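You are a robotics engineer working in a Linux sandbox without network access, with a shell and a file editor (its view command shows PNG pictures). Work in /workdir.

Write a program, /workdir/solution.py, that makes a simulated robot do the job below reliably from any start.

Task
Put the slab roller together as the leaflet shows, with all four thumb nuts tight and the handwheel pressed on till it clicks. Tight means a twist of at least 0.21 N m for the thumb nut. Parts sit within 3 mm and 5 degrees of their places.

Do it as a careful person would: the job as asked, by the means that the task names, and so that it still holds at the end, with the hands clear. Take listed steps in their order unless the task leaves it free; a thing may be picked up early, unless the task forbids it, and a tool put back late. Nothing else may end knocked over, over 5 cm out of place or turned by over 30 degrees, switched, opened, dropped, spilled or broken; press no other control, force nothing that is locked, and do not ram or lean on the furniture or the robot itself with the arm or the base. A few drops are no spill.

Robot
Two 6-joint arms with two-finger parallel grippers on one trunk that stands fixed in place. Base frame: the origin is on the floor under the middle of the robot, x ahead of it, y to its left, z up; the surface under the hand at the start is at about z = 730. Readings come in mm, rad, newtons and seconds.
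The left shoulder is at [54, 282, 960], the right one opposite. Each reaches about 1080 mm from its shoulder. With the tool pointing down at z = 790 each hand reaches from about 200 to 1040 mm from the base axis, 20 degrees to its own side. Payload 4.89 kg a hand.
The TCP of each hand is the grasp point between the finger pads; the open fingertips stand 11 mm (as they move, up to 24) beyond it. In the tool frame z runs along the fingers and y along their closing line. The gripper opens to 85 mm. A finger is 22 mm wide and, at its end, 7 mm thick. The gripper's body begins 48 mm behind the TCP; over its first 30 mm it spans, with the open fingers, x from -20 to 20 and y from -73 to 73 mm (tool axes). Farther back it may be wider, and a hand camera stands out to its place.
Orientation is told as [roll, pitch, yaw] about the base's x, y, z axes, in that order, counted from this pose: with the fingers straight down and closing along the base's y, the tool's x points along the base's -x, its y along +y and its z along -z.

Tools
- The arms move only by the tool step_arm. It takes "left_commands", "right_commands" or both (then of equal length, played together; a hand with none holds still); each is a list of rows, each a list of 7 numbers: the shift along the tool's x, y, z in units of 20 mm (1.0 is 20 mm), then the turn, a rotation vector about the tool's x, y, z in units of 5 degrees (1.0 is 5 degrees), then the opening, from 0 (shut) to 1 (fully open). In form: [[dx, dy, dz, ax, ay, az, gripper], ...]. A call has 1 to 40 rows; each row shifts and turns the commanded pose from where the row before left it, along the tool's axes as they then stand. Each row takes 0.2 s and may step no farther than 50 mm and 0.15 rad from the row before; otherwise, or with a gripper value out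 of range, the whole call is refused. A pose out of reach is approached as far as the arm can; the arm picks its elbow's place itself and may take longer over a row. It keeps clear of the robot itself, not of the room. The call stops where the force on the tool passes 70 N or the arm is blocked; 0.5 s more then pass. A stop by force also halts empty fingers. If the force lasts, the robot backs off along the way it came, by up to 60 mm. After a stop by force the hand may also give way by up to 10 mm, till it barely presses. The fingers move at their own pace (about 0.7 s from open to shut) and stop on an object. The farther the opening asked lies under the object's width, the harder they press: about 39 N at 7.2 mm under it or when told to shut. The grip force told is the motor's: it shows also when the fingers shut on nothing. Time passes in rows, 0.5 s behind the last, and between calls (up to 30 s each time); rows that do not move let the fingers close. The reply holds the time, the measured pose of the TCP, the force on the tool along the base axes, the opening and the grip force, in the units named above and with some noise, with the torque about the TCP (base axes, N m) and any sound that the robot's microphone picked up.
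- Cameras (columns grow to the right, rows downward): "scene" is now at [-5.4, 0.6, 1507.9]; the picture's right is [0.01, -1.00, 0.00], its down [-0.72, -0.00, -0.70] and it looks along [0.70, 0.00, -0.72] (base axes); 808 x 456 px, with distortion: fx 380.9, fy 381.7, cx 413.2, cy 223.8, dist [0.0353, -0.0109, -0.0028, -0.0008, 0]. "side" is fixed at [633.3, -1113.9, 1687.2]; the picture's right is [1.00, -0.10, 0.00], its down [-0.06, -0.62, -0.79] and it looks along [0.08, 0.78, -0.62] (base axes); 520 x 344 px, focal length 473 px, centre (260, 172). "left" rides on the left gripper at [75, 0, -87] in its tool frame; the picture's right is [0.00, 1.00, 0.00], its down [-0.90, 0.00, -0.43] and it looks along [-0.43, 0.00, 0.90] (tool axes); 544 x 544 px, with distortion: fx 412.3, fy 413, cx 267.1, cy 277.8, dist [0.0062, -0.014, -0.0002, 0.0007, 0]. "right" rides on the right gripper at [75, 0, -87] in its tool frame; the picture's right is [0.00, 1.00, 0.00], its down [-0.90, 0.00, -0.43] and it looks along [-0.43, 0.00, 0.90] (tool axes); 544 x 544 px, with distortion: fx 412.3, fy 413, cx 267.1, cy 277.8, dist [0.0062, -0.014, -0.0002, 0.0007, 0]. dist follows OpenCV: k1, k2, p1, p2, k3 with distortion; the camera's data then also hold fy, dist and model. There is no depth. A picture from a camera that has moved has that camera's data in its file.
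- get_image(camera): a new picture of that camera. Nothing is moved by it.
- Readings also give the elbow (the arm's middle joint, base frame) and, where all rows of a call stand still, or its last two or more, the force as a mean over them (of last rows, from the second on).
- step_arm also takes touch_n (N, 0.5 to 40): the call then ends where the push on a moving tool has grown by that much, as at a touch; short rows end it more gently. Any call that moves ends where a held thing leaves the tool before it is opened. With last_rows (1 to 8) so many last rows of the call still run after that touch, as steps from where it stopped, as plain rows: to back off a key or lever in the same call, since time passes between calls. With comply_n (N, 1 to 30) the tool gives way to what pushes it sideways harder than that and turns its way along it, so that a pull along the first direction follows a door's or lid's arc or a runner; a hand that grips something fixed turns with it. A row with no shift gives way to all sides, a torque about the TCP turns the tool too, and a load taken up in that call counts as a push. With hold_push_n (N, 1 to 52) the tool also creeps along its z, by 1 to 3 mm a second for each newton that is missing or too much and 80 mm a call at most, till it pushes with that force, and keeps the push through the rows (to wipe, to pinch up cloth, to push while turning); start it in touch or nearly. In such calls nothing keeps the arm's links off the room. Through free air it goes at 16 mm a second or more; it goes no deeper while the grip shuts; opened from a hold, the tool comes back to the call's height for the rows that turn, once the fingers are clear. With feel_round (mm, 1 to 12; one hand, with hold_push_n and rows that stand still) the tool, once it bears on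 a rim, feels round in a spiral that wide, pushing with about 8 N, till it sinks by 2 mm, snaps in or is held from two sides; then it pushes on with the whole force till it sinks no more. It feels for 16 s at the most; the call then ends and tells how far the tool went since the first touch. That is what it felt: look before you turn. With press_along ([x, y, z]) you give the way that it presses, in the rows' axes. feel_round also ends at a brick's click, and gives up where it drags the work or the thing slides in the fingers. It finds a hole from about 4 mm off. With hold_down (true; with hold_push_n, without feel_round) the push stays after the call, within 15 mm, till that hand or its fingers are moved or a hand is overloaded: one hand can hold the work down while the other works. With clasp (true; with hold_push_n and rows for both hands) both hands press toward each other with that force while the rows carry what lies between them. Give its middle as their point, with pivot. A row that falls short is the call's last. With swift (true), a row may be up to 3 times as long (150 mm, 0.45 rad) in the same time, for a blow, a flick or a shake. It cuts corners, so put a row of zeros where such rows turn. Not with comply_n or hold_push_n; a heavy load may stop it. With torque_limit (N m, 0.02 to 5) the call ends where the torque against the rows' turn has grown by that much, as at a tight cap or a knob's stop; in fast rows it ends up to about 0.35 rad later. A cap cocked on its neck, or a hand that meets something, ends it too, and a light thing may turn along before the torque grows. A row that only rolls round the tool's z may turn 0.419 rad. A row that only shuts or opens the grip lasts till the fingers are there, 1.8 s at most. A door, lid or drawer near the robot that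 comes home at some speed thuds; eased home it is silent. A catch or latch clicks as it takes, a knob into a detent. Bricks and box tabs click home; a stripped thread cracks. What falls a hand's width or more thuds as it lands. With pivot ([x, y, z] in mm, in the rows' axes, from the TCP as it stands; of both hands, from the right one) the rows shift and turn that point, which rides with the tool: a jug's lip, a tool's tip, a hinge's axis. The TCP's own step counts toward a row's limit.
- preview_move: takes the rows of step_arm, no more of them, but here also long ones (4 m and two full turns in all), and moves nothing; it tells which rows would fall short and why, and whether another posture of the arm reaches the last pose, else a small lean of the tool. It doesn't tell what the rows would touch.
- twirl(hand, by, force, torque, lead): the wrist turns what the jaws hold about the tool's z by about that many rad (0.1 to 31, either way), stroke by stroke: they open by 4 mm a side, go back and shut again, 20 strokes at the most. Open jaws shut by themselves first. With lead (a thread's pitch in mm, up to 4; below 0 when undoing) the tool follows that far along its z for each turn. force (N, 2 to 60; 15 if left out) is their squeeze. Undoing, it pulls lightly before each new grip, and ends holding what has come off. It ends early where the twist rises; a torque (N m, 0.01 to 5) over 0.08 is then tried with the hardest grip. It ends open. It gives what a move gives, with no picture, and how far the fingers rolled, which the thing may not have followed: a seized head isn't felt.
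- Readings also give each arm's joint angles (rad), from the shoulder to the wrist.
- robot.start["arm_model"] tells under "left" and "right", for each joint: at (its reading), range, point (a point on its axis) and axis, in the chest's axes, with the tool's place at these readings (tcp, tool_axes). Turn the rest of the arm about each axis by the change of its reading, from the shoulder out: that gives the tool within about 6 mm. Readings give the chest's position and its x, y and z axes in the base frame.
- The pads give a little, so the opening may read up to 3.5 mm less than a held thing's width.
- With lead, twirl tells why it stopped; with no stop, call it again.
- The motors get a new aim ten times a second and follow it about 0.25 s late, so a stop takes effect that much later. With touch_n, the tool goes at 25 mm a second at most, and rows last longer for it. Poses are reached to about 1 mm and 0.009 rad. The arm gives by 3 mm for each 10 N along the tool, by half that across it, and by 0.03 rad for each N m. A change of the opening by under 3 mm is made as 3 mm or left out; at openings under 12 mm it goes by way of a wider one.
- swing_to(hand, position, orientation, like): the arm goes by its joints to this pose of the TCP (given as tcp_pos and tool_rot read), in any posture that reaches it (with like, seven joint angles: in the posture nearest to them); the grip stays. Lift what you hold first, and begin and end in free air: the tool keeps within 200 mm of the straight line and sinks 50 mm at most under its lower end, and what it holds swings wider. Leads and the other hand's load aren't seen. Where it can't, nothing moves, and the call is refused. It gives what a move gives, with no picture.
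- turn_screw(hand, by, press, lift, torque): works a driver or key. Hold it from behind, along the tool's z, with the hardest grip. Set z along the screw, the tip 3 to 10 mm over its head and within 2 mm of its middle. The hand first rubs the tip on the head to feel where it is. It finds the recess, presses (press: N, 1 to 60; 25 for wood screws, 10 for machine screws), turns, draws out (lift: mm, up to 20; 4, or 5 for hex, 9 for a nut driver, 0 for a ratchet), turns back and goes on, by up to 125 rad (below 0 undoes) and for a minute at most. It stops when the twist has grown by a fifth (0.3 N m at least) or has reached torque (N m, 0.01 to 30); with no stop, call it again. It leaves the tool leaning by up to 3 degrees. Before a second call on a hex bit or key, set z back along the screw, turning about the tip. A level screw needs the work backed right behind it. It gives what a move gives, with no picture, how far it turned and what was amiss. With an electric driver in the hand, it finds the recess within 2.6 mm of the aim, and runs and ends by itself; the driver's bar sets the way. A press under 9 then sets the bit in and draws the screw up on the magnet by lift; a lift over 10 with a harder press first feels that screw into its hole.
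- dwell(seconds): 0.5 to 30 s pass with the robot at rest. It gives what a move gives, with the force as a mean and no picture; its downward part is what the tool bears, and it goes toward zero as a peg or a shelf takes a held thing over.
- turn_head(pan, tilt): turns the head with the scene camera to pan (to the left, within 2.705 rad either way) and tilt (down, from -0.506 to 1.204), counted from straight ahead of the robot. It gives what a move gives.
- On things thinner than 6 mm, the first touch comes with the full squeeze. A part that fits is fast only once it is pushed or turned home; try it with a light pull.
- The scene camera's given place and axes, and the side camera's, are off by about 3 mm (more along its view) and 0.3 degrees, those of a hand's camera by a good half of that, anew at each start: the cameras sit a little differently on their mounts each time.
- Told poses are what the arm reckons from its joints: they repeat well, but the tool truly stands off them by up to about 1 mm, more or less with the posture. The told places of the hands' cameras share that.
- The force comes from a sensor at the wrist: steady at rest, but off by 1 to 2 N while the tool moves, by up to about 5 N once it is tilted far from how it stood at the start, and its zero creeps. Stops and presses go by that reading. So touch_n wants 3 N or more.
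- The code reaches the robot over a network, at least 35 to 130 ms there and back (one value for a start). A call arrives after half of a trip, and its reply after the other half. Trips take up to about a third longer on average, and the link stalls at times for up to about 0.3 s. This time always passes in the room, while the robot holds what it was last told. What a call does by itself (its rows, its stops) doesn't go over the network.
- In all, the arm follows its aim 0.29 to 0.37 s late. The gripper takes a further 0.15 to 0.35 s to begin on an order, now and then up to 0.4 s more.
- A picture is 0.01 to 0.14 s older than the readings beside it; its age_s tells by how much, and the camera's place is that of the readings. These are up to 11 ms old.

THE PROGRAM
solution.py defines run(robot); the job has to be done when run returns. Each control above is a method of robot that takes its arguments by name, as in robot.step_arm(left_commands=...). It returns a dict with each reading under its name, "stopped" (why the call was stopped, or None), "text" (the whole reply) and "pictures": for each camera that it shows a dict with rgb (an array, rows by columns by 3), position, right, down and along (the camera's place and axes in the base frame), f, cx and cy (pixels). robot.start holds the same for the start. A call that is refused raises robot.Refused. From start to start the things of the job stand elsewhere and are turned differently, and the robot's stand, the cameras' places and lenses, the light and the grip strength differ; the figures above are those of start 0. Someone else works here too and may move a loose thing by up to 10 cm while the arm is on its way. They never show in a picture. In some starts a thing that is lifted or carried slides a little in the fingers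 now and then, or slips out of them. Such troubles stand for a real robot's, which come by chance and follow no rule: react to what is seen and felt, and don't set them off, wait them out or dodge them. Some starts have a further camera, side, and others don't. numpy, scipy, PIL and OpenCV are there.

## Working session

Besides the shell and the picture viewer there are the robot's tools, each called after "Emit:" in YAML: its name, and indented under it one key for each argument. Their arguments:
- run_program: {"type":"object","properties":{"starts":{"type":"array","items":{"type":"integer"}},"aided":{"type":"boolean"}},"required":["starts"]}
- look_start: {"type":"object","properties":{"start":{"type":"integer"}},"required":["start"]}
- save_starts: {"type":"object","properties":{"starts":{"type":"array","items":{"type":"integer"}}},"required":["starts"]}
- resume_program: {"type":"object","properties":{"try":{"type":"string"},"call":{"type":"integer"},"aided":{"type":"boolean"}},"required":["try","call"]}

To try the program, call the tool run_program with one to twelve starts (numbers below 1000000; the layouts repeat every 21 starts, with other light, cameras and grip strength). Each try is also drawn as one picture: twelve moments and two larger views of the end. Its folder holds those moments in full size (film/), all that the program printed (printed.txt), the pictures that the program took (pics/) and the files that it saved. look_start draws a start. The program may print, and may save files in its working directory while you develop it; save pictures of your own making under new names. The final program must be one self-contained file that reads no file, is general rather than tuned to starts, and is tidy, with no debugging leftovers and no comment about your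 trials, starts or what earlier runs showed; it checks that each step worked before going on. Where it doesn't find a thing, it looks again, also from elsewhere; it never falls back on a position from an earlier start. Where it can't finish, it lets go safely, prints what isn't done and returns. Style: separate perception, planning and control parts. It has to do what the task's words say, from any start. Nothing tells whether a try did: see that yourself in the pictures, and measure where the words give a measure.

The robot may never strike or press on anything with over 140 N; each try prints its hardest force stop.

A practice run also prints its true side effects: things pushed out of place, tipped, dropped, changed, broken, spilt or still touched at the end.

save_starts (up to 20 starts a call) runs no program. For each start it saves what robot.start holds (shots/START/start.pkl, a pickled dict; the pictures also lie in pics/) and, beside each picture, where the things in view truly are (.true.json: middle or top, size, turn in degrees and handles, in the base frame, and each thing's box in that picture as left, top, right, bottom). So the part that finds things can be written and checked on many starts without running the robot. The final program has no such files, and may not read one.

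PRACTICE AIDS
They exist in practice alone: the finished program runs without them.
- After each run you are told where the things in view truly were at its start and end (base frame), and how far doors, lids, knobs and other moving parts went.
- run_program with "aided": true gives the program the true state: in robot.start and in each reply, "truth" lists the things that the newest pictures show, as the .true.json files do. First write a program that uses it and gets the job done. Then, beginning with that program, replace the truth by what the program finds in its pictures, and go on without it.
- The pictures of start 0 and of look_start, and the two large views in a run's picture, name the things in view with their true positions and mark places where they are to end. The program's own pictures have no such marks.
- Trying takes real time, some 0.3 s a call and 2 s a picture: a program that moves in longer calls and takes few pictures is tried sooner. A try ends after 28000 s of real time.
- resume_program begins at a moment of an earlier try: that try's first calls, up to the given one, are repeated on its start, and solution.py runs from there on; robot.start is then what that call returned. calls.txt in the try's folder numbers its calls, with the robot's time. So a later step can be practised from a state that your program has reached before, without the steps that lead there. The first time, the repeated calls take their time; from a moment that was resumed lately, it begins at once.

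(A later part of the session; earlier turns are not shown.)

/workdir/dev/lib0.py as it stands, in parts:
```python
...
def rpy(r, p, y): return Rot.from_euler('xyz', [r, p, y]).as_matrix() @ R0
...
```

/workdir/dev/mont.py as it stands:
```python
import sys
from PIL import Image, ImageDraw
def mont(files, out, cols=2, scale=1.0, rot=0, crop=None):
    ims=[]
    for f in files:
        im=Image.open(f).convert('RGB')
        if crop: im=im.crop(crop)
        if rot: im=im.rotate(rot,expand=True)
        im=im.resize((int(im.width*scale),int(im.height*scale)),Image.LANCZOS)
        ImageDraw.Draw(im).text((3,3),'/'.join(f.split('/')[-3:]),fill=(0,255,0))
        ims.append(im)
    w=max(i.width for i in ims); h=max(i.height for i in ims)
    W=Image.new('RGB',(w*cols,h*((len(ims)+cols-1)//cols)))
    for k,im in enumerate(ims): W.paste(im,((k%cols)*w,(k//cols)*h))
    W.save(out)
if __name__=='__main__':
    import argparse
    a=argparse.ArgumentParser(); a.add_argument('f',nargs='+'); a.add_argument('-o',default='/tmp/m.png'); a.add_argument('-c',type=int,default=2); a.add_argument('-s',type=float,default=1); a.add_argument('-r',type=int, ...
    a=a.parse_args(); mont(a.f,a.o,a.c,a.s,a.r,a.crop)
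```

View /tmp/m.png

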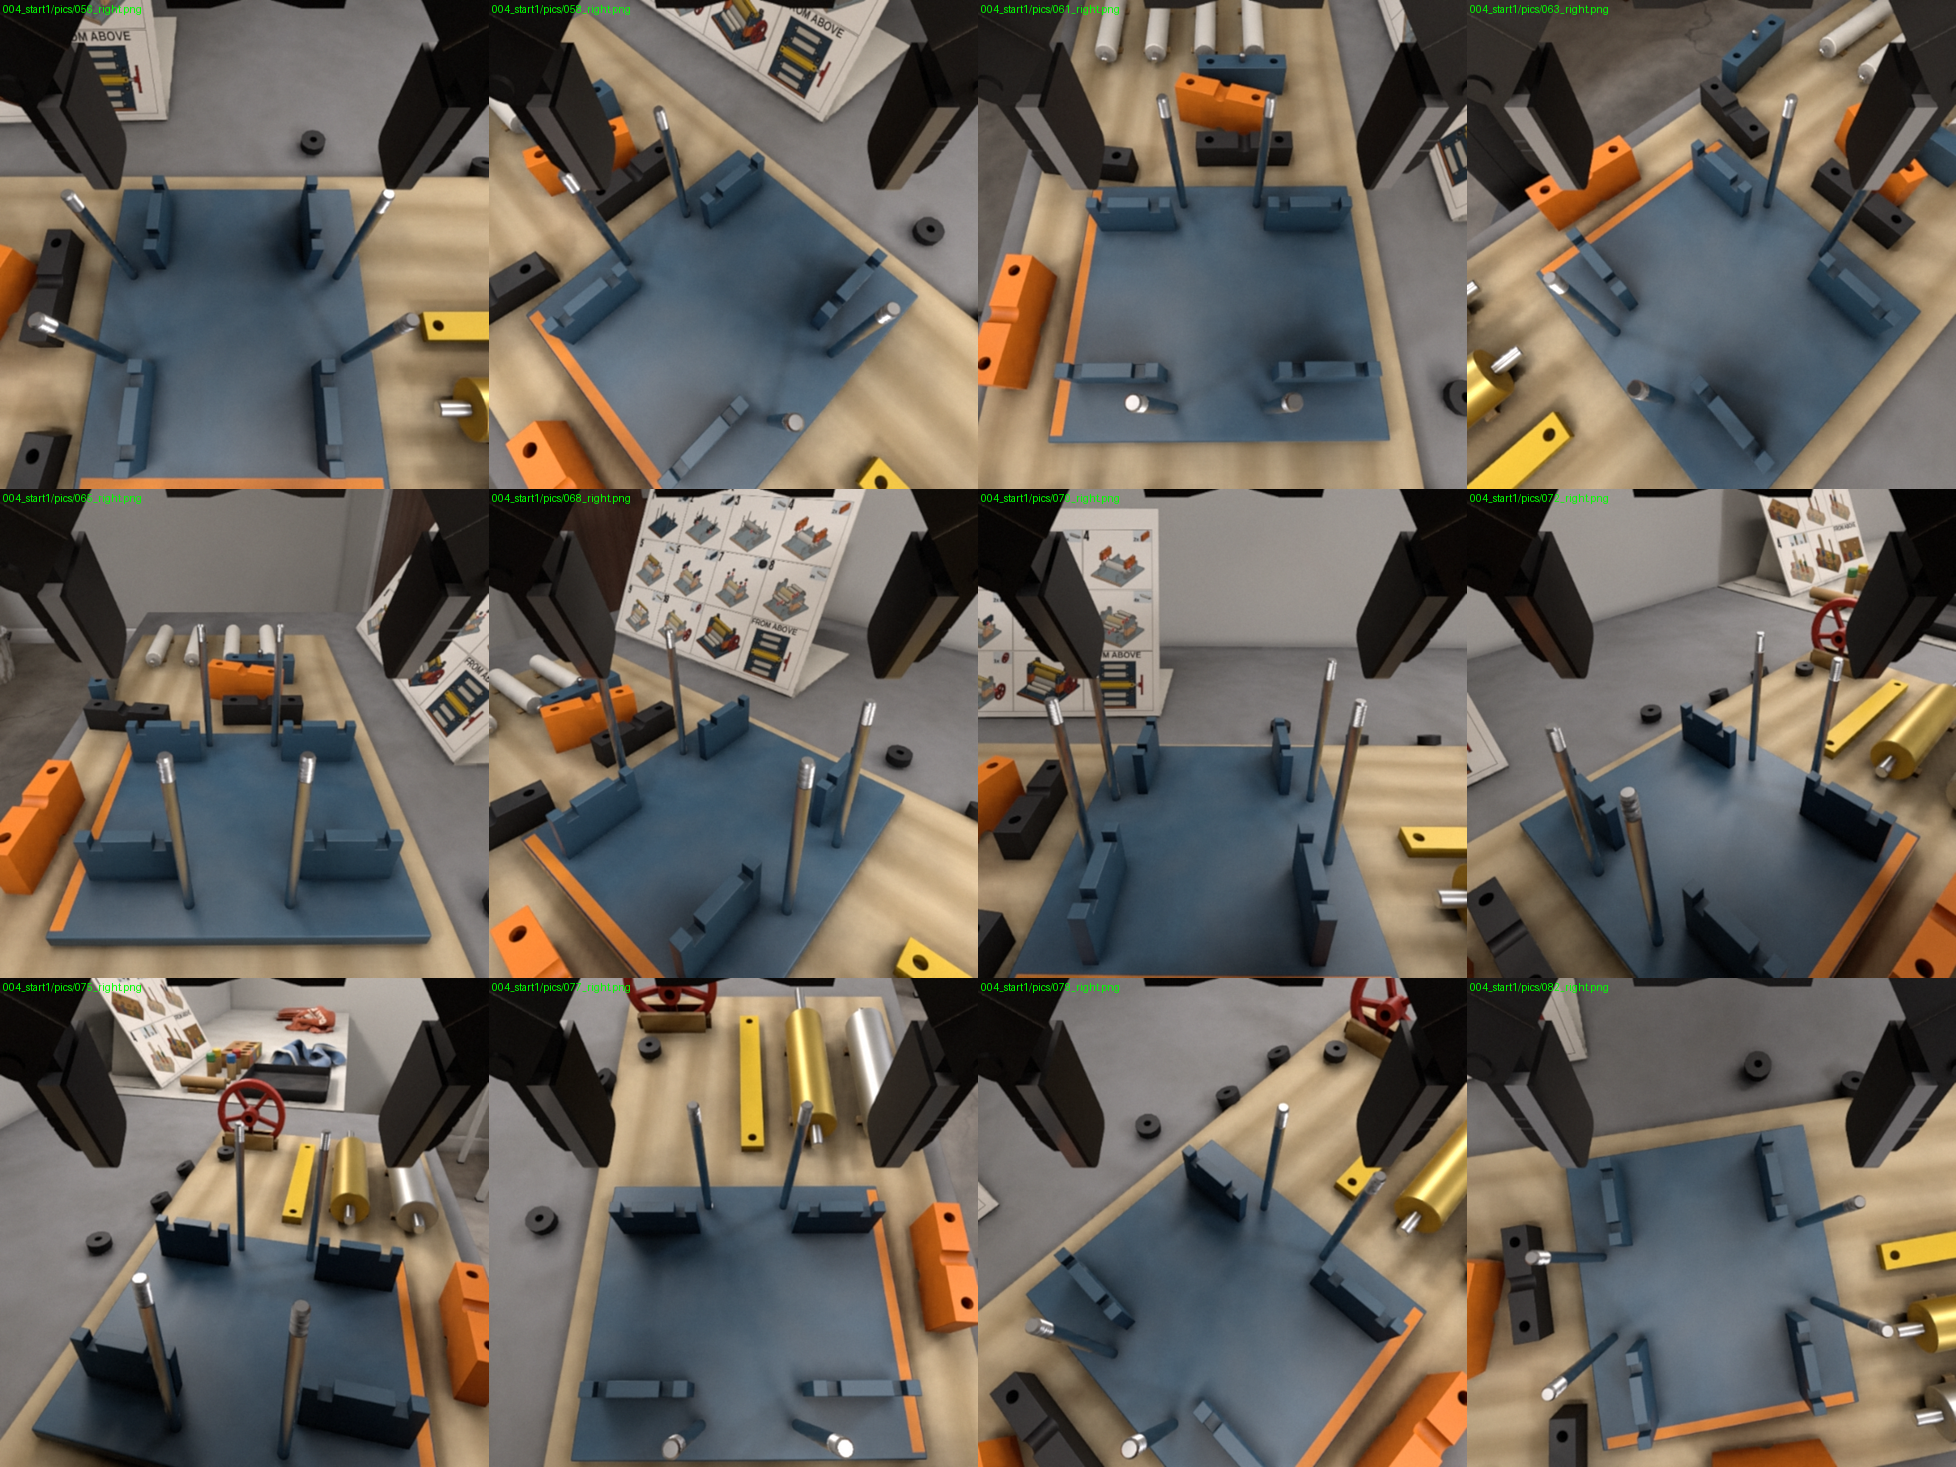

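```bash
cd /workdir; cat > dev/cam0.py <<'EOF'
import numpy as np, json, cv2, glob
from PIL import Image
def load(path):
    d=json.load(open(path.replace('.png','.json'))); d['rgb']=np.array(Image.open(path).convert('RGB')); return d
def ray(d,uv):
    K=np.array([[d['f'],0,d['cx']],[0,d.get('fy',d['f']),d['cy']],[0,0,1]])
    n=cv2.undistortPoints(np.array(uv,float).reshape(-1,1,2),K,np.array(d.get('dist',[0]*5),float)).reshape(-1,2)
    R=np.array([d['right'],d['down'],d['along']]).T
    v=np.c_[n,np.ones(len(n))]@R.T
    return np.array(d['position']), v/np.linalg.norm(v,axis=1,keepdims=True)
def onz(d,uv,z):
    o,v=ray(d,uv); return o+v*((z-o[2])/v[:,2:3])
def tri(obs):
    A=np.zeros((3,3));b=np.zeros(3)
    for d,uv in obs:
        o,v=ray(d,uv); v=v[0]; M=np.eye(3)-np.outer(v,v); A+=M; b+=M@o
    return np.linalg.solve(A,b)
EOF
python3 - <<'EOF'
import sys; sys.path.insert(0,'/workdir/dev')
from cam0 import *
fs=sorted(glob.glob('/workdir/runs/004_start1/pics/*_right.png'))[-12:]
D=[load(f) for f in fs]
def P(k,x,y):
    x=(x-(k%4)*489)/0.9; y=(y-(k//4)*489)/0.9
    return D[k],(543-x,543-y)
np.set_printoptions(precision=1,suppress=True)
print('stud FR',tri([P(0,413,320),P(2,1136,403),P(4,166,759),P(11,1886,1331),P(9,806,1105)]))
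print('stud FL',tri([P(0,36,320),P(2,1162,98),P(9,846,1448),P(11,1549,1394)]))
print('stud BR',tri([P(0,388,194),P(2,1295,403),P(4,307,759),P(9,694,1107)]))
print('stud BL',tri([P(0,68,197),P(2,1271,99),P(9,670,1448)]))
print('plate FR',tri([P(2,1049,441),P(4,48,934),P(11,1858,1401)]))
print('plate BR',tri([P(2,1389,439),P(4,430,932),P(0,349,190),P(11,1803,1125)]))
print('plate BL',tri([P(2,1346,187),P(0,124,190),P(9,572,1459)]))
for k,x,y in [(2,1057,366),(2,1057,377),(2,1163,366),(2,1167,377),(2,1276,365),(2,1380,376)]:
    d,uv=P(k,x,y); print(onz(d,uv,792))
EOF
python3 dev/mont.py runs/004_start1/pics/065_right.png -r 180 -s 3.2 -c 1
```

```text
stud FR [622.1 -30.3 891.2]
stud FL [620.8 154.6 890.7]
stud BR [694.2 -30.4 890.6]
stud BL [694.7 155.7 887.4]
plate FR [531.7 -51.2 758.1]
plate BR [784.9 -51.8 758.3]
plate BL [788.6 177.5 748.5]
[[543.5  -2.6 792. ]]
[[545. -10. 792.]]
[[619.8  -3.  792. ]]
[[623.1 -10.4 792. ]]
[[701.2  -2.7 792. ]]
[[774.9 -10.5 792. ]]
```

View /tmp/m.png

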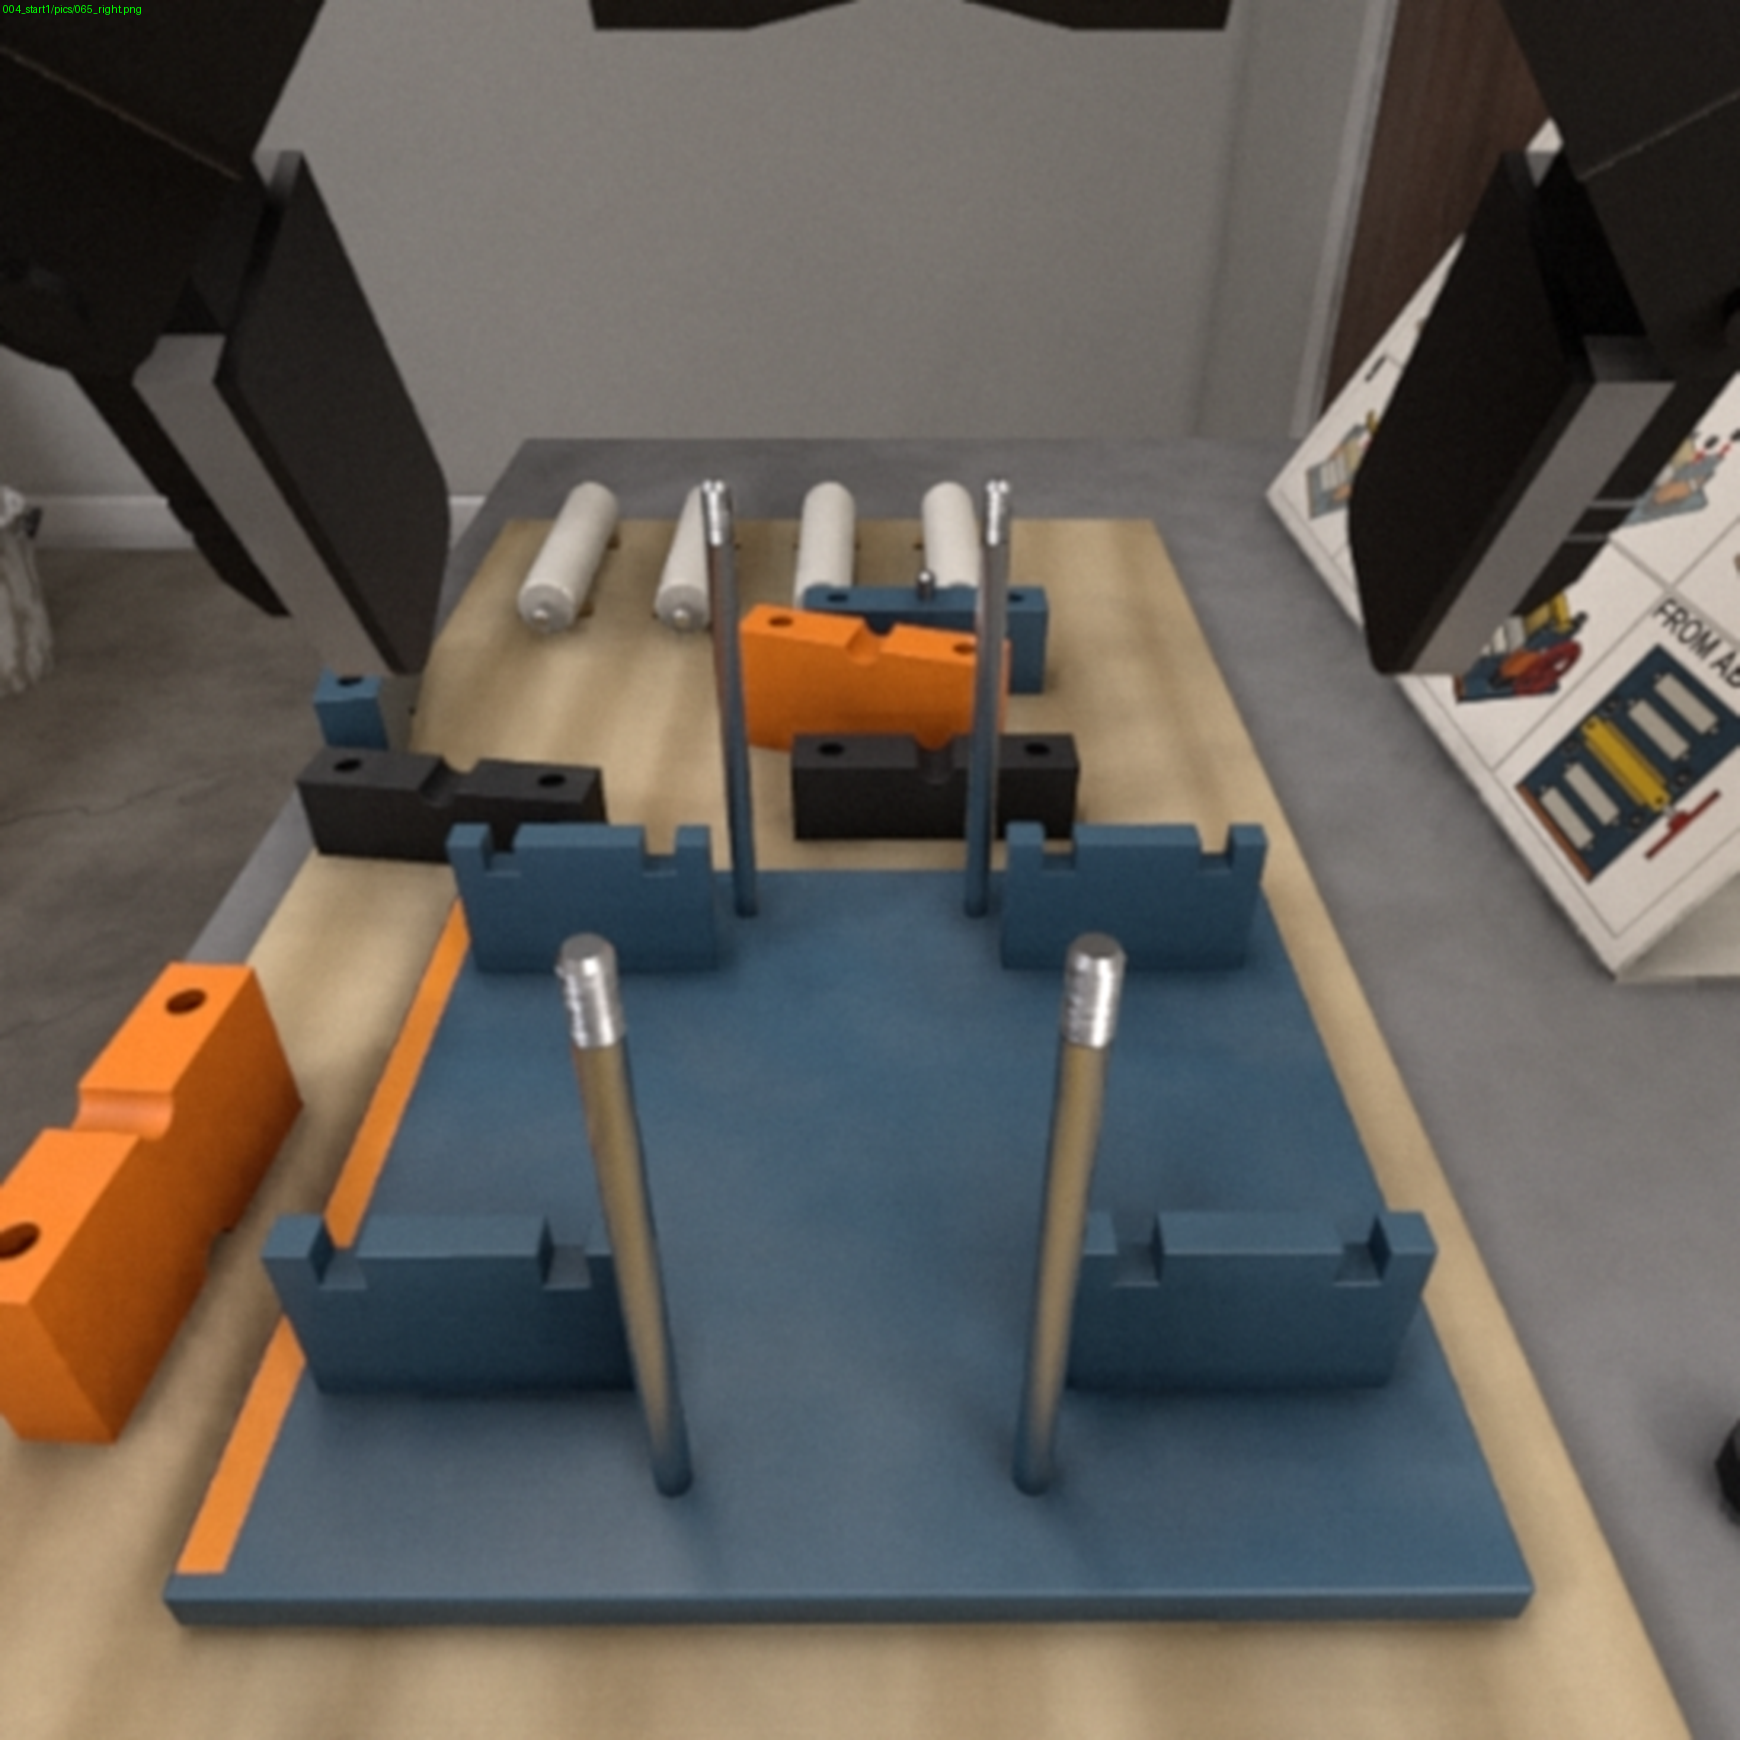

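```bash
cd /workdir; python3 - <<'EOF'
import sys,pickle; sys.path.insert(0,'/workdir/dev')
from lib0 import *
np.set_printoptions(precision=2,suppress=True,linewidth=200)
ims=[]
for i in range(20):
    s=pickle.load(open(f'shots/{i}/start.pkl','rb'))
    out=[]
    for side in ('left','right'):
        p=s['pictures'][side]; R=rpy(*s[side+'_tool_rot']); 
        C=np.array([p['right'],p['down'],p['along']]).T
        a=np.arcsin(0.4305); N=np.array([[0,1,0],[-np.cos(a),0,-np.sin(a)],[-np.sin(a),0,np.cos(a)]]).T
        out.append((R.T@(p['position']-np.array(s[side+'_tcp_pos'])), np.degrees(Rot.from_matrix(N.T@R.T@C).as_rotvec())))
    print(i,*out[0],*out[1],p['f'],p['fy'],p['cx'],p['cy'],p['dist'],p['rgb'].shape)
    ims.append(s['pictures']['right']['rgb'][310:400,60:150])
W=np.vstack([np.hstack(ims[k:k+5]) for k in range(0,20,5)])
cv2.imwrite('/tmp/m.png',cv2.resize(W,None,fx=3,fy=3)[...,::-1])
EOF
```

```text
0 [ 75.9  -0.8 -87.1] [-0.02  0.02  0.03] [ 74.5    0.11 -87.4 ] [ 0.01 -0.01  0.02] 412.3 413.0 267.1 277.8 [ 0.01 -0.01 -0.    0.    0.  ] (544, 544, 3)
1 [ 76.    0.6 -87.4] [ 0.04 -0.01  0.07] [ 74.7   -0.25 -87.3 ] [-0.   -0.04  0.06] 412.3 413.0 267.1 277.8 [ 0.01 -0.01 -0.    0.    0.  ] (544, 544, 3)
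2 [ 75.6  -0.7 -87.5] [0.13 0.02 0.02] [ 74.8   0.5 -87.4] [0.11 0.03 0.01] 412.3 413.0 267.1 277.8 [ 0.01 -0.01 -0.    0.    0.  ] (544, 544, 3)
3 [ 74.5  -0.4 -87.2] [ 0.01 -0.13  0.  ] [ 75.1   0.5 -87.4] [ 0.02 -0.11  0.03] 412.3 413.0 267.1 277.8 [ 0.01 -0.01 -0.    0.    0.  ] (544, 544, 3)
4 [ 74.8  -0.7 -87.1] [ 0.06 -0.01 -0.08] [ 74.9   0.2 -87.3] [ 0.03 -0.04 -0.06] 412.3 413.0 267.1 277.8 [ 0.01 -0.01 -0.    0.    0.  ] (544, 544, 3)
5 [ 74.6   -0.45 -87.2 ] [ 0.08 -0.07 -0.  ] [ 75.32   0.26 -87.35] [ 0.07 -0.13 -0.06] 412.3 413.0 267.1 277.8 [ 0.01 -0.01 -0.    0.    0.  ] (544, 544, 3)
6 [ 75.5   0.5 -87.3] [ 0.05 -0.09 -0.05] [ 75.3  -0.5 -87.2] [-0.03 -0.08 -0.04] 412.3 413.0 267.1 277.8 [ 0.01 -0.01 -0.    0.    0.  ] (544, 544, 3)
7 [ 75.47  -1.03 -87.15] [ 0.01  0.1  -0.04] [ 74.5    0.35 -87.3 ] [0.02 0.03 0.01] 412.3 413.0 267.1 277.8 [ 0.01 -0.01 -0.    0.    0.  ] (544, 544, 3)
8 [ 76.     0.25 -87.4 ] [ 0.02 -0.05 -0.04] [ 74.3   -0.05 -87.4 ] [ 0.03 -0.   -0.14] 412.3 413.0 267.1 277.8 [ 0.01 -0.01 -0.    0.    0.  ] (544, 544, 3)
9 [ 75.1   0.9 -86.9] [ 0.03 -0.01 -0.06] [ 75.1   -0.37 -87.3 ] [ 0.07  0.03 -0.04] 412.3 413.0 267.1 277.8 [ 0.01 -0.01 -0.    0.    0.  ] (544, 544, 3)
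10 [ 75.81  -0.5  -87.08] [-0.04  0.06 -0.04] [ 74.6   0.5 -87.4] [-0.01  0.1  -0.07] 412.3 413.0 267.1 277.8 [ 0.01 -0.01 -0.    0.    0.  ] (544, 544, 3)
11 [ 75.53  -0.7  -87.05] [ 0.02  0.02 -0.06] [ 74.8   0.3 -87.1] [-0.03  0.02 -0.04] 412.3 413.0 267.1 277.8 [ 0.01 -0.01 -0.    0.    0.  ] (544, 544, 3)
12 [ 75.43  -0.75 -87.35] [ 0.05 -0.02  0.02] [ 74.7   0.2 -87. ] [-0.   -0.01  0.02] 412.3 413.0 267.1 277.8 [ 0.01 -0.01 -0.    0.    0.  ] (544, 544, 3)
13 [ 74.7  -0.6 -87.2] [-0.01 -0.05 -0.06] [ 75.3    0.38 -87.1 ] [-0.06 -0.11  0.02] 412.3 413.0 267.1 277.8 [ 0.01 -0.01 -0.    0.    0.  ] (544, 544, 3)
14 [ 75.7   -0.17 -87.1 ] [ 0.03  0.1  -0.01] [ 74.4   0.  -87.2] [ 0.01  0.03 -0.03] 412.3 413.0 267.1 277.8 [ 0.01 -0.01 -0.    0.    0.  ] (544, 544, 3)
15 [ 74.5  -0.7 -87.2] [ 0.01  0.13 -0.06] [ 75.3    0.55 -87.4 ] [0.03 0.07 0.  ] 412.3 413.0 267.1 277.8 [ 0.01 -0.01 -0.    0.    0.  ] (544, 544, 3)
16 [ 75.1   0.8 -87.2] [ 0.03  0.01 -0.03] [ 75.3  -0.4 -87.2] [ 0.02  0.06 -0.08] 412.3 413.0 267.1 277.8 [ 0.01 -0.01 -0.    0.    0.  ] (544, 544, 3)
17 [ 74.1   -0.35 -87.2 ] [0.04 0.01 0.06] [ 75.7    0.18 -87.3 ] [0.06 0.01 0.01] 412.3 413.0 267.1 277.8 [ 0.01 -0.01 -0.    0.    0.  ] (544, 544, 3)
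18 [ 75.8   0.3 -87.2] [ 0.03 -0.08 -0.03] [ 74.6  -0.3 -87.2] [ 0.05 -0.06 -0.  ] 412.3 413.0 267.1 277.8 [ 0.01 -0.01 -0.    0.    0.  ] (544, 544, 3)
19 [ 75.1  -0.9 -86.8] [ 0.06 -0.06  0.03] [ 74.97   0.47 -87.05] [ 0.06 -0.07 -0.03] 412.3 413.0 267.1 277.8 [ 0.01 -0.01 -0.    0.    0.  ] (544, 544, 3)
```

View /tmp/m.png

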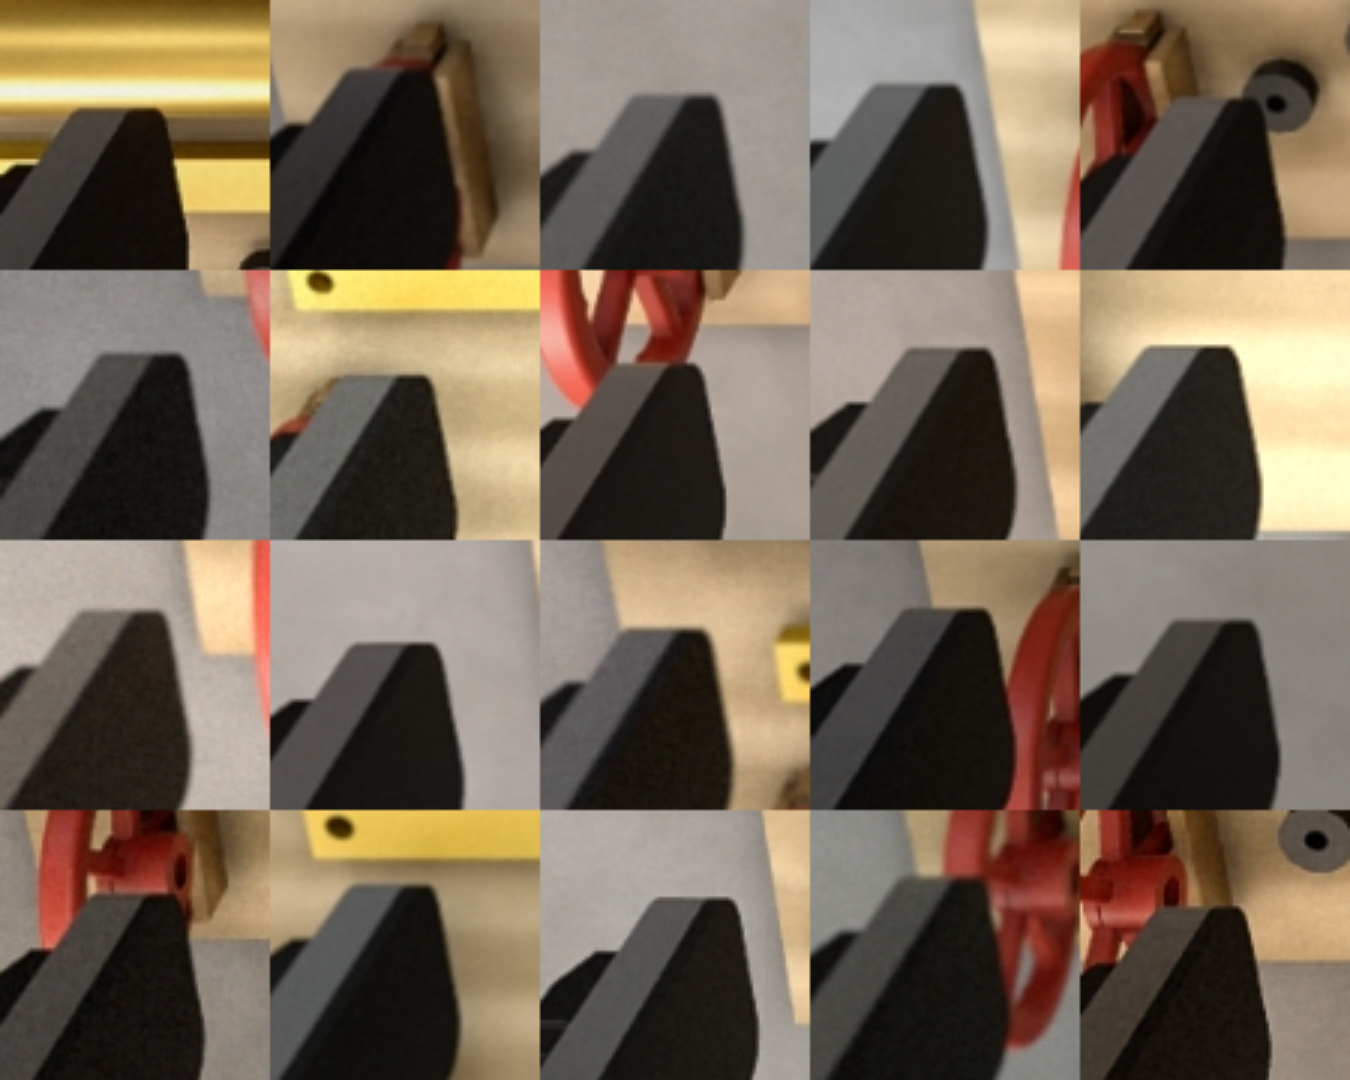

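```bash
mkdir -p /workdir/src && cd /workdir && cat > src/a_geometry.py <<'EOF'
import itertools
import math

import cv2
import numpy as np
from scipy.spatial.transform import Rotation

# =====================================================================================
# Geometry.  Lengths are in mm, angles in rad; a pose is a 4 x 4 matrix.
# =====================================================================================

X, Y, Z = np.eye(3)
TOOL_DOWN = np.diag([-1.0, 1.0, -1.0])


def vec(*values):
    return np.array(values, float)


def unit(v):
    return v / max(np.linalg.norm(v), 1e-9)


def turn(rotvec):
    return cv2.Rodrigues(np.array(rotvec, float))[0]


def turn_of(R):
    return Rotation.from_matrix(R).as_rotvec()


def pose(p=(0, 0, 0), R=None):
    T = np.eye(4)
    T[:3, 3] = p
    if R is not None:
        T[:3, :3] = R
    return T


def inverse(T):
    return pose(-T[:3, :3].T @ T[:3, 3], T[:3, :3].T)


def apply(T, points):
    return np.asarray(points, float) @ T[:3, :3].T + T[:3, 3]


def shifted(T, by):
    return pose(T[:3, 3] + by, T[:3, :3])


def turned(T, rotvec, about=None):
    """T turned about a point (its own origin if none is given), by a vector in the outer frame."""
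    about = T[:3, 3] if about is None else about
    R = turn(rotvec)
    return pose(about + R @ (T[:3, 3] - about), R @ T[:3, :3])


def swing(a, b):
    """The least rotation vector that takes direction a to direction b."""
    axis = np.cross(unit(a), unit(b))
    angle = math.atan2(np.linalg.norm(axis), unit(a) @ unit(b))
    if np.linalg.norm(axis) < 1e-9:
        axis = np.cross(a, X if abs(unit(a)[0]) < 0.9 else Y)
    return unit(axis) * angle


def gap(A, B):
    """Distance and angle between two poses."""
    return np.linalg.norm(A[:3, 3] - B[:3, 3]), np.linalg.norm(turn_of(A[:3, :3].T @ B[:3, :3]))


def wrap(angle, period=2 * math.pi):
    return (angle + period / 2) % period - period / 2


def heading(v):
    return math.atan2(v[1], v[0])


def tool_pose(p, yaw=0.0, lean=0.0):
    """The tool pointing down; a positive lean swings the fingers away from the camera's side."""
    return pose(p, turn(Z * yaw) @ turn(-Y * lean) @ TOOL_DOWN)


class Shape:
    """A thing as boxes and rods (which hide and block) and as edges (which show in pictures)."""

    SPACING = 3.0

    def __init__(self):
        self.boxes, self.rods, self.outlined = [], [], []
        self.points, self.tangents = np.zeros((0, 3)), np.zeros((0, 3))

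    def _add(self, points, tangents):
        self.points = np.vstack([self.points, points])
        self.tangents = np.vstack([self.tangents, np.broadcast_to(tangents, points.shape)])

    def line(self, a, b):
        a, b = vec(*a), vec(*b)
        length = np.linalg.norm(b - a)
        n = max(1, int(length / self.SPACING - 0.6))
        self._add(a + np.outer(np.arange(1, n + 1) / (n + 1), b - a), (b - a) / length)

    def ring(self, centre, axis, radius, start=0.0, end=2 * math.pi):
        n = max(4, int((end - start) * max(3.3, radius / self.SPACING) + 0.3))
        a = start + (end - start) * (np.arange(n) + 0.5) / n
        u, v = np.eye(3)[(axis + 1) % 3], np.eye(3)[(axis + 2) % 3]
        self._add(vec(*centre) + radius * (np.outer(np.cos(a), u) + np.outer(np.sin(a), v)),
                  np.outer(-np.sin(a), u) + np.outer(np.cos(a), v))

    def box(self, lo, hi, edges=True):
        lo, hi = np.minimum(vec(*lo), vec(*hi)), np.maximum(vec(*lo), vec(*hi))
        self.boxes.append((lo, hi))
        if edges:
            for axis, ends in itertools.product(range(3), itertools.product((lo, hi), repeat=2)):
                a = lo.copy()
                for other, end in zip(((axis + 1) % 3, (axis + 2) % 3), ends):
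                    a[other] = end[other]
                b = a.copy()
                b[axis] = hi[axis]
                self.line(a, b)

    def rod(self, start, axis, length, radius, sides=True, ends=(0, 1)):
        rod = (vec(*start), axis, length, radius)
        self.rods.append(rod)
        if sides:
            self.outlined.append(rod)
        for end in ends:
            self.ring(rod[0] + np.eye(3)[axis] * length * end, axis, radius)

    def edges(self, eye):
        """Points on the edges and their directions, with the rods' outlines as seen from eye."""
        points, tangents = [self.points], [self.tangents]
        for start, axis, length, radius in self.outlined:
            along = np.eye(3)[axis]
            out = eye - start - along * (eye - start)[axis]
            distance = np.linalg.norm(out)
            if distance > radius * 1.05:
                n = max(1, int(length / self.SPACING - 0.6))
                line = start + np.outer(np.arange(1, n + 1) / (n + 1) * length, along)
                c = radius / distance
                for side in (-1, 1):
                    points.append(line + c * (c * out + side * math.sqrt(1 - c * c) * np.cross(along, out)))
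                    tangents.append(np.tile(along, (n, 1)))
        return np.vstack(points), np.vstack(tangents)

    def hides(self, eye, points, grow=-0.3):
        """Which points lie behind or within the shape, seen from eye (all in the shape's frame)."""
        ray = eye - points
        ray = np.where(np.abs(ray) < 1e-9, 1e-9, ray)
        hidden = np.zeros(len(points), bool)
        for lo, hi in self.boxes:
            a, b = (lo - grow - points) / ray, (hi + grow - points) / ray
            enter, leave = np.minimum(a, b).max(1), np.maximum(a, b).min(1)
            hidden |= (np.maximum(enter, 0) < np.minimum(leave, 1))
        for start, axis, length, radius in self.rods:
            q = points - start
            a, b = (-grow - q[:, axis]) / ray[:, axis], (length + grow - q[:, axis]) / ray[:, axis]
            q, d = np.delete(q, axis, 1), np.delete(ray, axis, 1)
            dd, qd = (d * d).sum(1), (q * d).sum(1)
            root = qd * qd - dd * ((q * q).sum(1) - (radius + grow) ** 2)
            half = np.sqrt(np.maximum(root, 0))
            enter = np.maximum(np.minimum(a, b), (-qd - half) / dd)
            leave = np.minimum(np.maximum(a, b), (-qd + half) / dd)
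            hidden |= (root > 0) & (np.maximum(enter, 0) < np.minimum(leave, 1))
        return hidden

    def distance(self, points):
        """Distance of points from the shape, below zero within it."""
        nearest = np.full(len(points), np.inf)
        outside = [np.maximum(lo - points, points - hi) for lo, hi in self.boxes]
        for start, axis, length, radius in self.rods:
            q = points - start
            outside.append(np.c_[np.linalg.norm(np.delete(q, axis, 1), axis=1) - radius,
                                 np.abs(q[:, axis] - length / 2) - length / 2])
        for d in outside:
            nearest = np.minimum(nearest, np.linalg.norm(np.maximum(d, 0), axis=1) + np.minimum(d.max(1), 0))
        return nearest

    def skin(self, spacing):
        """Points spread over the surfaces of the boxes and rods."""
        points = []
        for lo, hi in self.boxes:
            axes = [np.linspace(a, b, max(2, math.ceil((b - a) / spacing) + 1)) for a, b in zip(lo, hi)]
            grid = np.stack(np.meshgrid(*axes), -1).reshape(-1, 3)
            points.append(grid[(np.isclose(grid, lo) | np.isclose(grid, hi)).any(1)])
        for start, axis, length, radius in self.rods:
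            a = np.linspace(0, 2 * math.pi, max(6, math.ceil(2 * math.pi * radius / spacing)), endpoint=False)
            u, v = np.eye(3)[(axis + 1) % 3], np.eye(3)[(axis + 2) % 3]
            circle = start + radius * (np.outer(np.cos(a), u) + np.outer(np.sin(a), v))
            for s in np.linspace(0, length, max(2, math.ceil(length / spacing) + 1)):
                points.append(circle + np.eye(3)[axis] * s)
        return np.vstack(points)


EOF
cat > dev/geofit.py <<'EOF'
"""offline: fit shape parameters + poses + camera mount on many views"""
import sys,glob,json,pickle
sys.path.insert(0,'/workdir/dev'); sys.path.insert(0,'/workdir/src')
from a_geometry import *
from cam0 import load
np.set_printoptions(precision=2,suppress=True,linewidth=200)
def campose(d):
    R=np.array([d['right'],d['down'],d['along']]).T; u,_,vt=np.linalg.svd(R)
    return pose(d['position'],u@vt)
def proj(d,Pc):
    x,y=Pc[:,0]/Pc[:,2],Pc[:,1]/Pc[:,2]; k1,k2,p1,p2,k3=d['dist']; r=x*x+y*y; g=1+r*(k1+r*(k2+r*k3))
    return np.c_[d['f']*(x*g+2*p1*x*y+p2*(r+2*x*x))+d['cx'], d['fy']*(y*g+p1*(r+2*y*y)+2*p2*x*y)+d['cy']]
def tw(v): return pose(v[:3],turn(v[3:]/100))
MASK=np.zeros((544,544),np.uint8)
cv2.fillPoly(MASK,[np.array([[0,380],[70,322],[120,322],[135,400],[110,480],[80,544],[0,544]]),np.array([[544,380],[470,322],[410,322],[398,400],[420,480],[450,544],[544,544]]),np.array([[140,520],[400,520],[400,544],[140,544]])],1)
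def search(d,uv,n,R):
    s=np.arange(-R-1,R+1.01,0.5); t=np.c_[-n[:,1],n[:,0]]
    if 'img' not in d: d['img']=cv2.GaussianBlur(d['rgb'].astype(np.float32),(0,0),0.6)
    prof=0
    for k in (-1.5,0,1.5):
        g=(uv[:,None]+n[:,None]*s[None,:,None]+k*t[:,None]).astype(np.float32)
        prof=prof+cv2.remap(d['img'],g[...,0],g[...,1],cv2.INTER_CUBIC,borderMode=cv2.BORDER_REPLICATE)/3
    G=np.linalg.norm(prof[:,2:]-prof[:,:-2],axis=2); s=s[1:-1]
    pk=(G[:,1:-1]>=G[:,:-2])&(G[:,1:-1]>G[:,2:])
    sc=np.where(pk,np.minimum(G[:,1:-1],25)*np.exp(-0.5*(s[1:-1]/(R*0.6))**2),0)
    i=sc.argmax(1)+1; a=np.arange(len(i)); g0,g1,g2=G[a,i-1],G[a,i],G[a,i+1]
    off=s[i]+0.25*(g0-g2)/np.minimum(g0-2*g1+g2,-1e-6)
    return off,np.where(sc.max(1)>0,g1,0)
def geofit(D,build,par,free,Rs=(10,8,6,4,3,2,2,2),viewsig=0.3,mount=None,fixmount=False,prior=5,masks=None):
    """build(par)-> list of (shape,pose)"""
    par=dict(par); m=np.zeros(6) if mount is None else mount.copy(); vs=np.zeros((len(D),6)); C=[campose(d) for d in D]; par0=dict(par)
    def pts(things,Cw):
        P=[];T=[]
        for sh,W in things:
            p,t=sh.edges(apply(inverse(W),Cw[:3,3])); P.append(apply(W,p)); T.append(t@W[:3,:3].T)
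        return np.vstack(P),np.vstack(T)
    for R in Rs:
        things=build(par); alts=[build({**par,k:par[k]+1e-3}) for k in free]
        nf=len(free); N=nf+6+6*len(D); H=np.zeros((N,N)); b=np.zeros(N); info=[]
        for j,d in enumerate(D):
            Cw=C[j]@tw(m)@tw(vs[j]); I=inverse(Cw); P,T=pts(things,Cw); Pc=apply(I,P)
            uv=proj(d,Pc); dv=proj(d,apply(I,P+0.1*T))-uv; L=np.linalg.norm(dv,axis=1); n=np.c_[-dv[:,1],dv[:,0]]/L[:,None]
            ok=(Pc[:,2]>20)&(uv>4).all(1)&(uv<539).all(1)&(L*Pc[:,2]/d['f']>0.03)&(np.abs(Pc[:,:2]/Pc[:,2:])<1).all(1)
            for sh,W in things: ok&=~sh.hides(apply(inverse(W),Cw[:3,3]),apply(inverse(W),P))
            ij=np.clip(uv,0,543).astype(int); ok&=(MASK if masks is None else masks[j])[ij[:,1],ij[:,0]]==0
            if ok.sum()<5: info.append((uv[ok],uv[ok],np.zeros(ok.sum()),np.zeros(ok.sum()))); H[nf+6+6*j:nf+12+6*j,nf+6+6*j:nf+12+6*j]+=np.eye(6); continue
            off,st=search(d,uv[ok],n[ok],R); n=n[ok]
            J=np.zeros((ok.sum(),N))
            for k,al in enumerate(alts):
                Q=pts(al,Cw)[0]
                if len(Q)==len(P): J[:,k]=((proj(d,apply(I,Q[ok]))-uv[ok])*n).sum(1)/1e-3
            for k in range(6):
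                e=np.zeros(6); e[k]=1e-3
                J[:,nf+k]=J[:,nf+6+6*j+k]=((proj(d,apply(inverse(tw(e)),Pc[ok]))-uv[ok])*n).sum(1)/1e-3
            w=np.clip((st-3)/10,0,1)/(1+(off/(R/4))**2)**2/0.5**2
            H+=J.T@(J*w[:,None]); b+=J.T@(w*off); info.append((uv[ok],uv[ok]+n*off[:,None],off,st))
        pr=np.r_[[1/prior**2]*nf,([1e6]*6 if fixmount else [1/2**2]*3+[1/0.4**2]*3),np.tile([1/viewsig**2]*3+[1/(viewsig*0.2)**2]*3,len(D))]*np.r_[[1]*nf,[10]*(6+6*len(D))]
        x=np.r_[[par[k]-par0[k] for k in free],m-(mount if mount is not None else 0),vs.ravel()]
        dx=np.linalg.solve(H+np.diag(pr),b-pr*x)
        for k,f in enumerate(free): par[f]+=dx[k]
        m+=dx[nf:nf+6]; vs+=dx[nf+6:].reshape(-1,6)
    off=np.concatenate([i[2] for i in info]); print('n',len(off),'median |res|',np.median(np.abs(off)))
    return par,m,vs,info
def overlay(D,info,ks,out='/tmp/m.png',s=2,cols=2,crop=False):
    ims=[]
    for k in ks:
        im=cv2.resize(D[k]['rgb'],None,fx=s,fy=s,interpolation=cv2.INTER_CUBIC)
        for u,o,st in zip(info[k][0],info[k][2],info[k][3]):
            cv2.circle(im,tuple(((u+0.5)*s-0.5).round().astype(int)),1,(0,255,0) if abs(o)<0.7 and st>3 else (255,0,0),-1)
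        ims.append(im[::-1,::-1])
    while len(ims)%cols: ims.append(ims[0]*0)
    cv2.imwrite(out,np.vstack([np.hstack(ims[i:i+cols]) for i in range(0,len(ims),cols)])[...,::-1])
EOF
cat > dev/fit_base.py <<'EOF'
from geofit import *
D=[load(f) for f in sorted(glob.glob('/workdir/runs/004_start1/pics/*_right.png'))[-12:]]
def build(p):
    s=Shape()
    s.box((-p['px'],-p['py'],-p['th']),(p['px'],p['py'],0))
    s.line((-p['px']+p['sw'],-p['sy'],0),(-p['px']+p['sw'],p['sy'],0))
    for a in (-1,1):
        s.line((-p['px'],a*p['sy'],0),(-p['px']+p['sw'],a*p['sy'],0))
        for b in (-1,1):
            s.rod((a*p['ux'],b*p['uy'],0),2,p['uh']-1,p['ur'],ends=())
            s.ring((a*p['ux'],b*p['uy'],p['uh']),2,p['utr'])
            xs=[p['r0'],p['n1']-p['nw'],p['n1']+p['nw'],p['n2']-p['nw'],p['n2']+p['nw'],p['r1']]
            prof=[(xs[0],0),(xs[0],p['rh']),(xs[1],p['rh']),(xs[1],p['nh']),(xs[2],p['nh']),(xs[2],p['rh']),(xs[3],p['rh']),(xs[3],p['nh']),(xs[4],p['nh']),(xs[4],p['rh']),(xs[5],p['rh']),(xs[5],0)]
            for (x0,z0),(x1,z1) in zip(prof,prof[1:]):
                for y in (p['ry0'],p['ry1']): s.line((a*x0,b*y,z0),(a*x1,b*y,z1))
                if z1>0: s.line((a*x1,b*p['ry0'],z1),(a*x1,b*p['ry1'],z1))
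            s.box((a*xs[0],b*p['ry0'],0),(a*xs[5],b*p['ry1'],p['nh']),False)
            for i in (0,2,4): s.box((a*xs[i],b*p['ry0'],0),(a*xs[i+1],b*p['ry1'],p['rh']),False)
    return [(s,pose((p['x'],p['y'],p['z']),turn(vec(p['rx'],p['ry'],p['rz'])/100)))]
par=dict(x=658.3,y=62.5,z=754,rx=0,ry=0,rz=0,px=130.1,py=115.1,th=12.1,sw=10,sy=112,ux=36,uy=92.5,uh=137,ur=4,utr=3.2,r0=42,n1=55,n2=101,nw=4.5,r1=114,rh=44.1,nh=36,ry0=65,ry1=73)
par,m,vs,info=geofit(D,build,par,list(par),Rs=(12,10,8,6,5,4,3,3,2,2,2,2))
print({k:round(float(v),2) for k,v in par.items()}); print(m); print(vs)
overlay(D,info,[2,4,6,11],s=1.6)
pickle.dump(m,open('/tmp/m1r.pkl','wb'))
EOF
cd dev; time python3 fit_base.py
```

```text
n 12558 median |res| 0.22644365578889847
{'x': 658.29, 'y': 62.51, 'z': 756.78, 'rx': -0.05, 'ry': -0.2, 'rz': -0.08, 'px': 127.82, 'py': 113.69, 'th': 10.68, 'sw': 9.27, 'sy': 109.33, 'ux': 35.67, 'uy': 91.3, 'uh': 137.87, 'ur': 3.79, 'utr': 2.96, 'r0': 41.88, 'n1': 55.49, 'n2': 99.13, 'nw': 4.62, 'r1': 112.77, 'rh': 45.66, 'nh': 35.84, 'ry0': 62.66, 'ry1': 72.22}
[ 1.33  1.21  0.82 -0.18  0.09  0.1 ]
[[-0.03 -0.02 -0.08  0.02 -0.01  0.  ]
 [ 0.1  -0.17  0.1   0.02  0.02  0.02]
 [ 0.03 -0.12  0.11  0.   -0.01  0.04]
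 [-0.   -0.07  0.08  0.03 -0.01 -0.01]
 [-0.12 -0.03  0.21 -0.01 -0.   -0.01]
 [-0.03  0.17 -0.09 -0.03 -0.   -0.01]
 [ 0.11 -0.05 -0.06 -0.02  0.01 -0.01]
 [-0.11  0.12 -0.24  0.    0.01 -0.  ]
 [ 0.06  0.05  0.03  0.01  0.02 -0.01]
 [ 0.12 -0.1   0.12 -0.01  0.03 -0.01]
 [-0.06  0.11 -0.11 -0.01 -0.03 -0.02]
 [-0.04  0.13 -0.06  0.   -0.01  0.02]]
real	0m5.792s
user	0m10.213s
sys	0m0.204s
```

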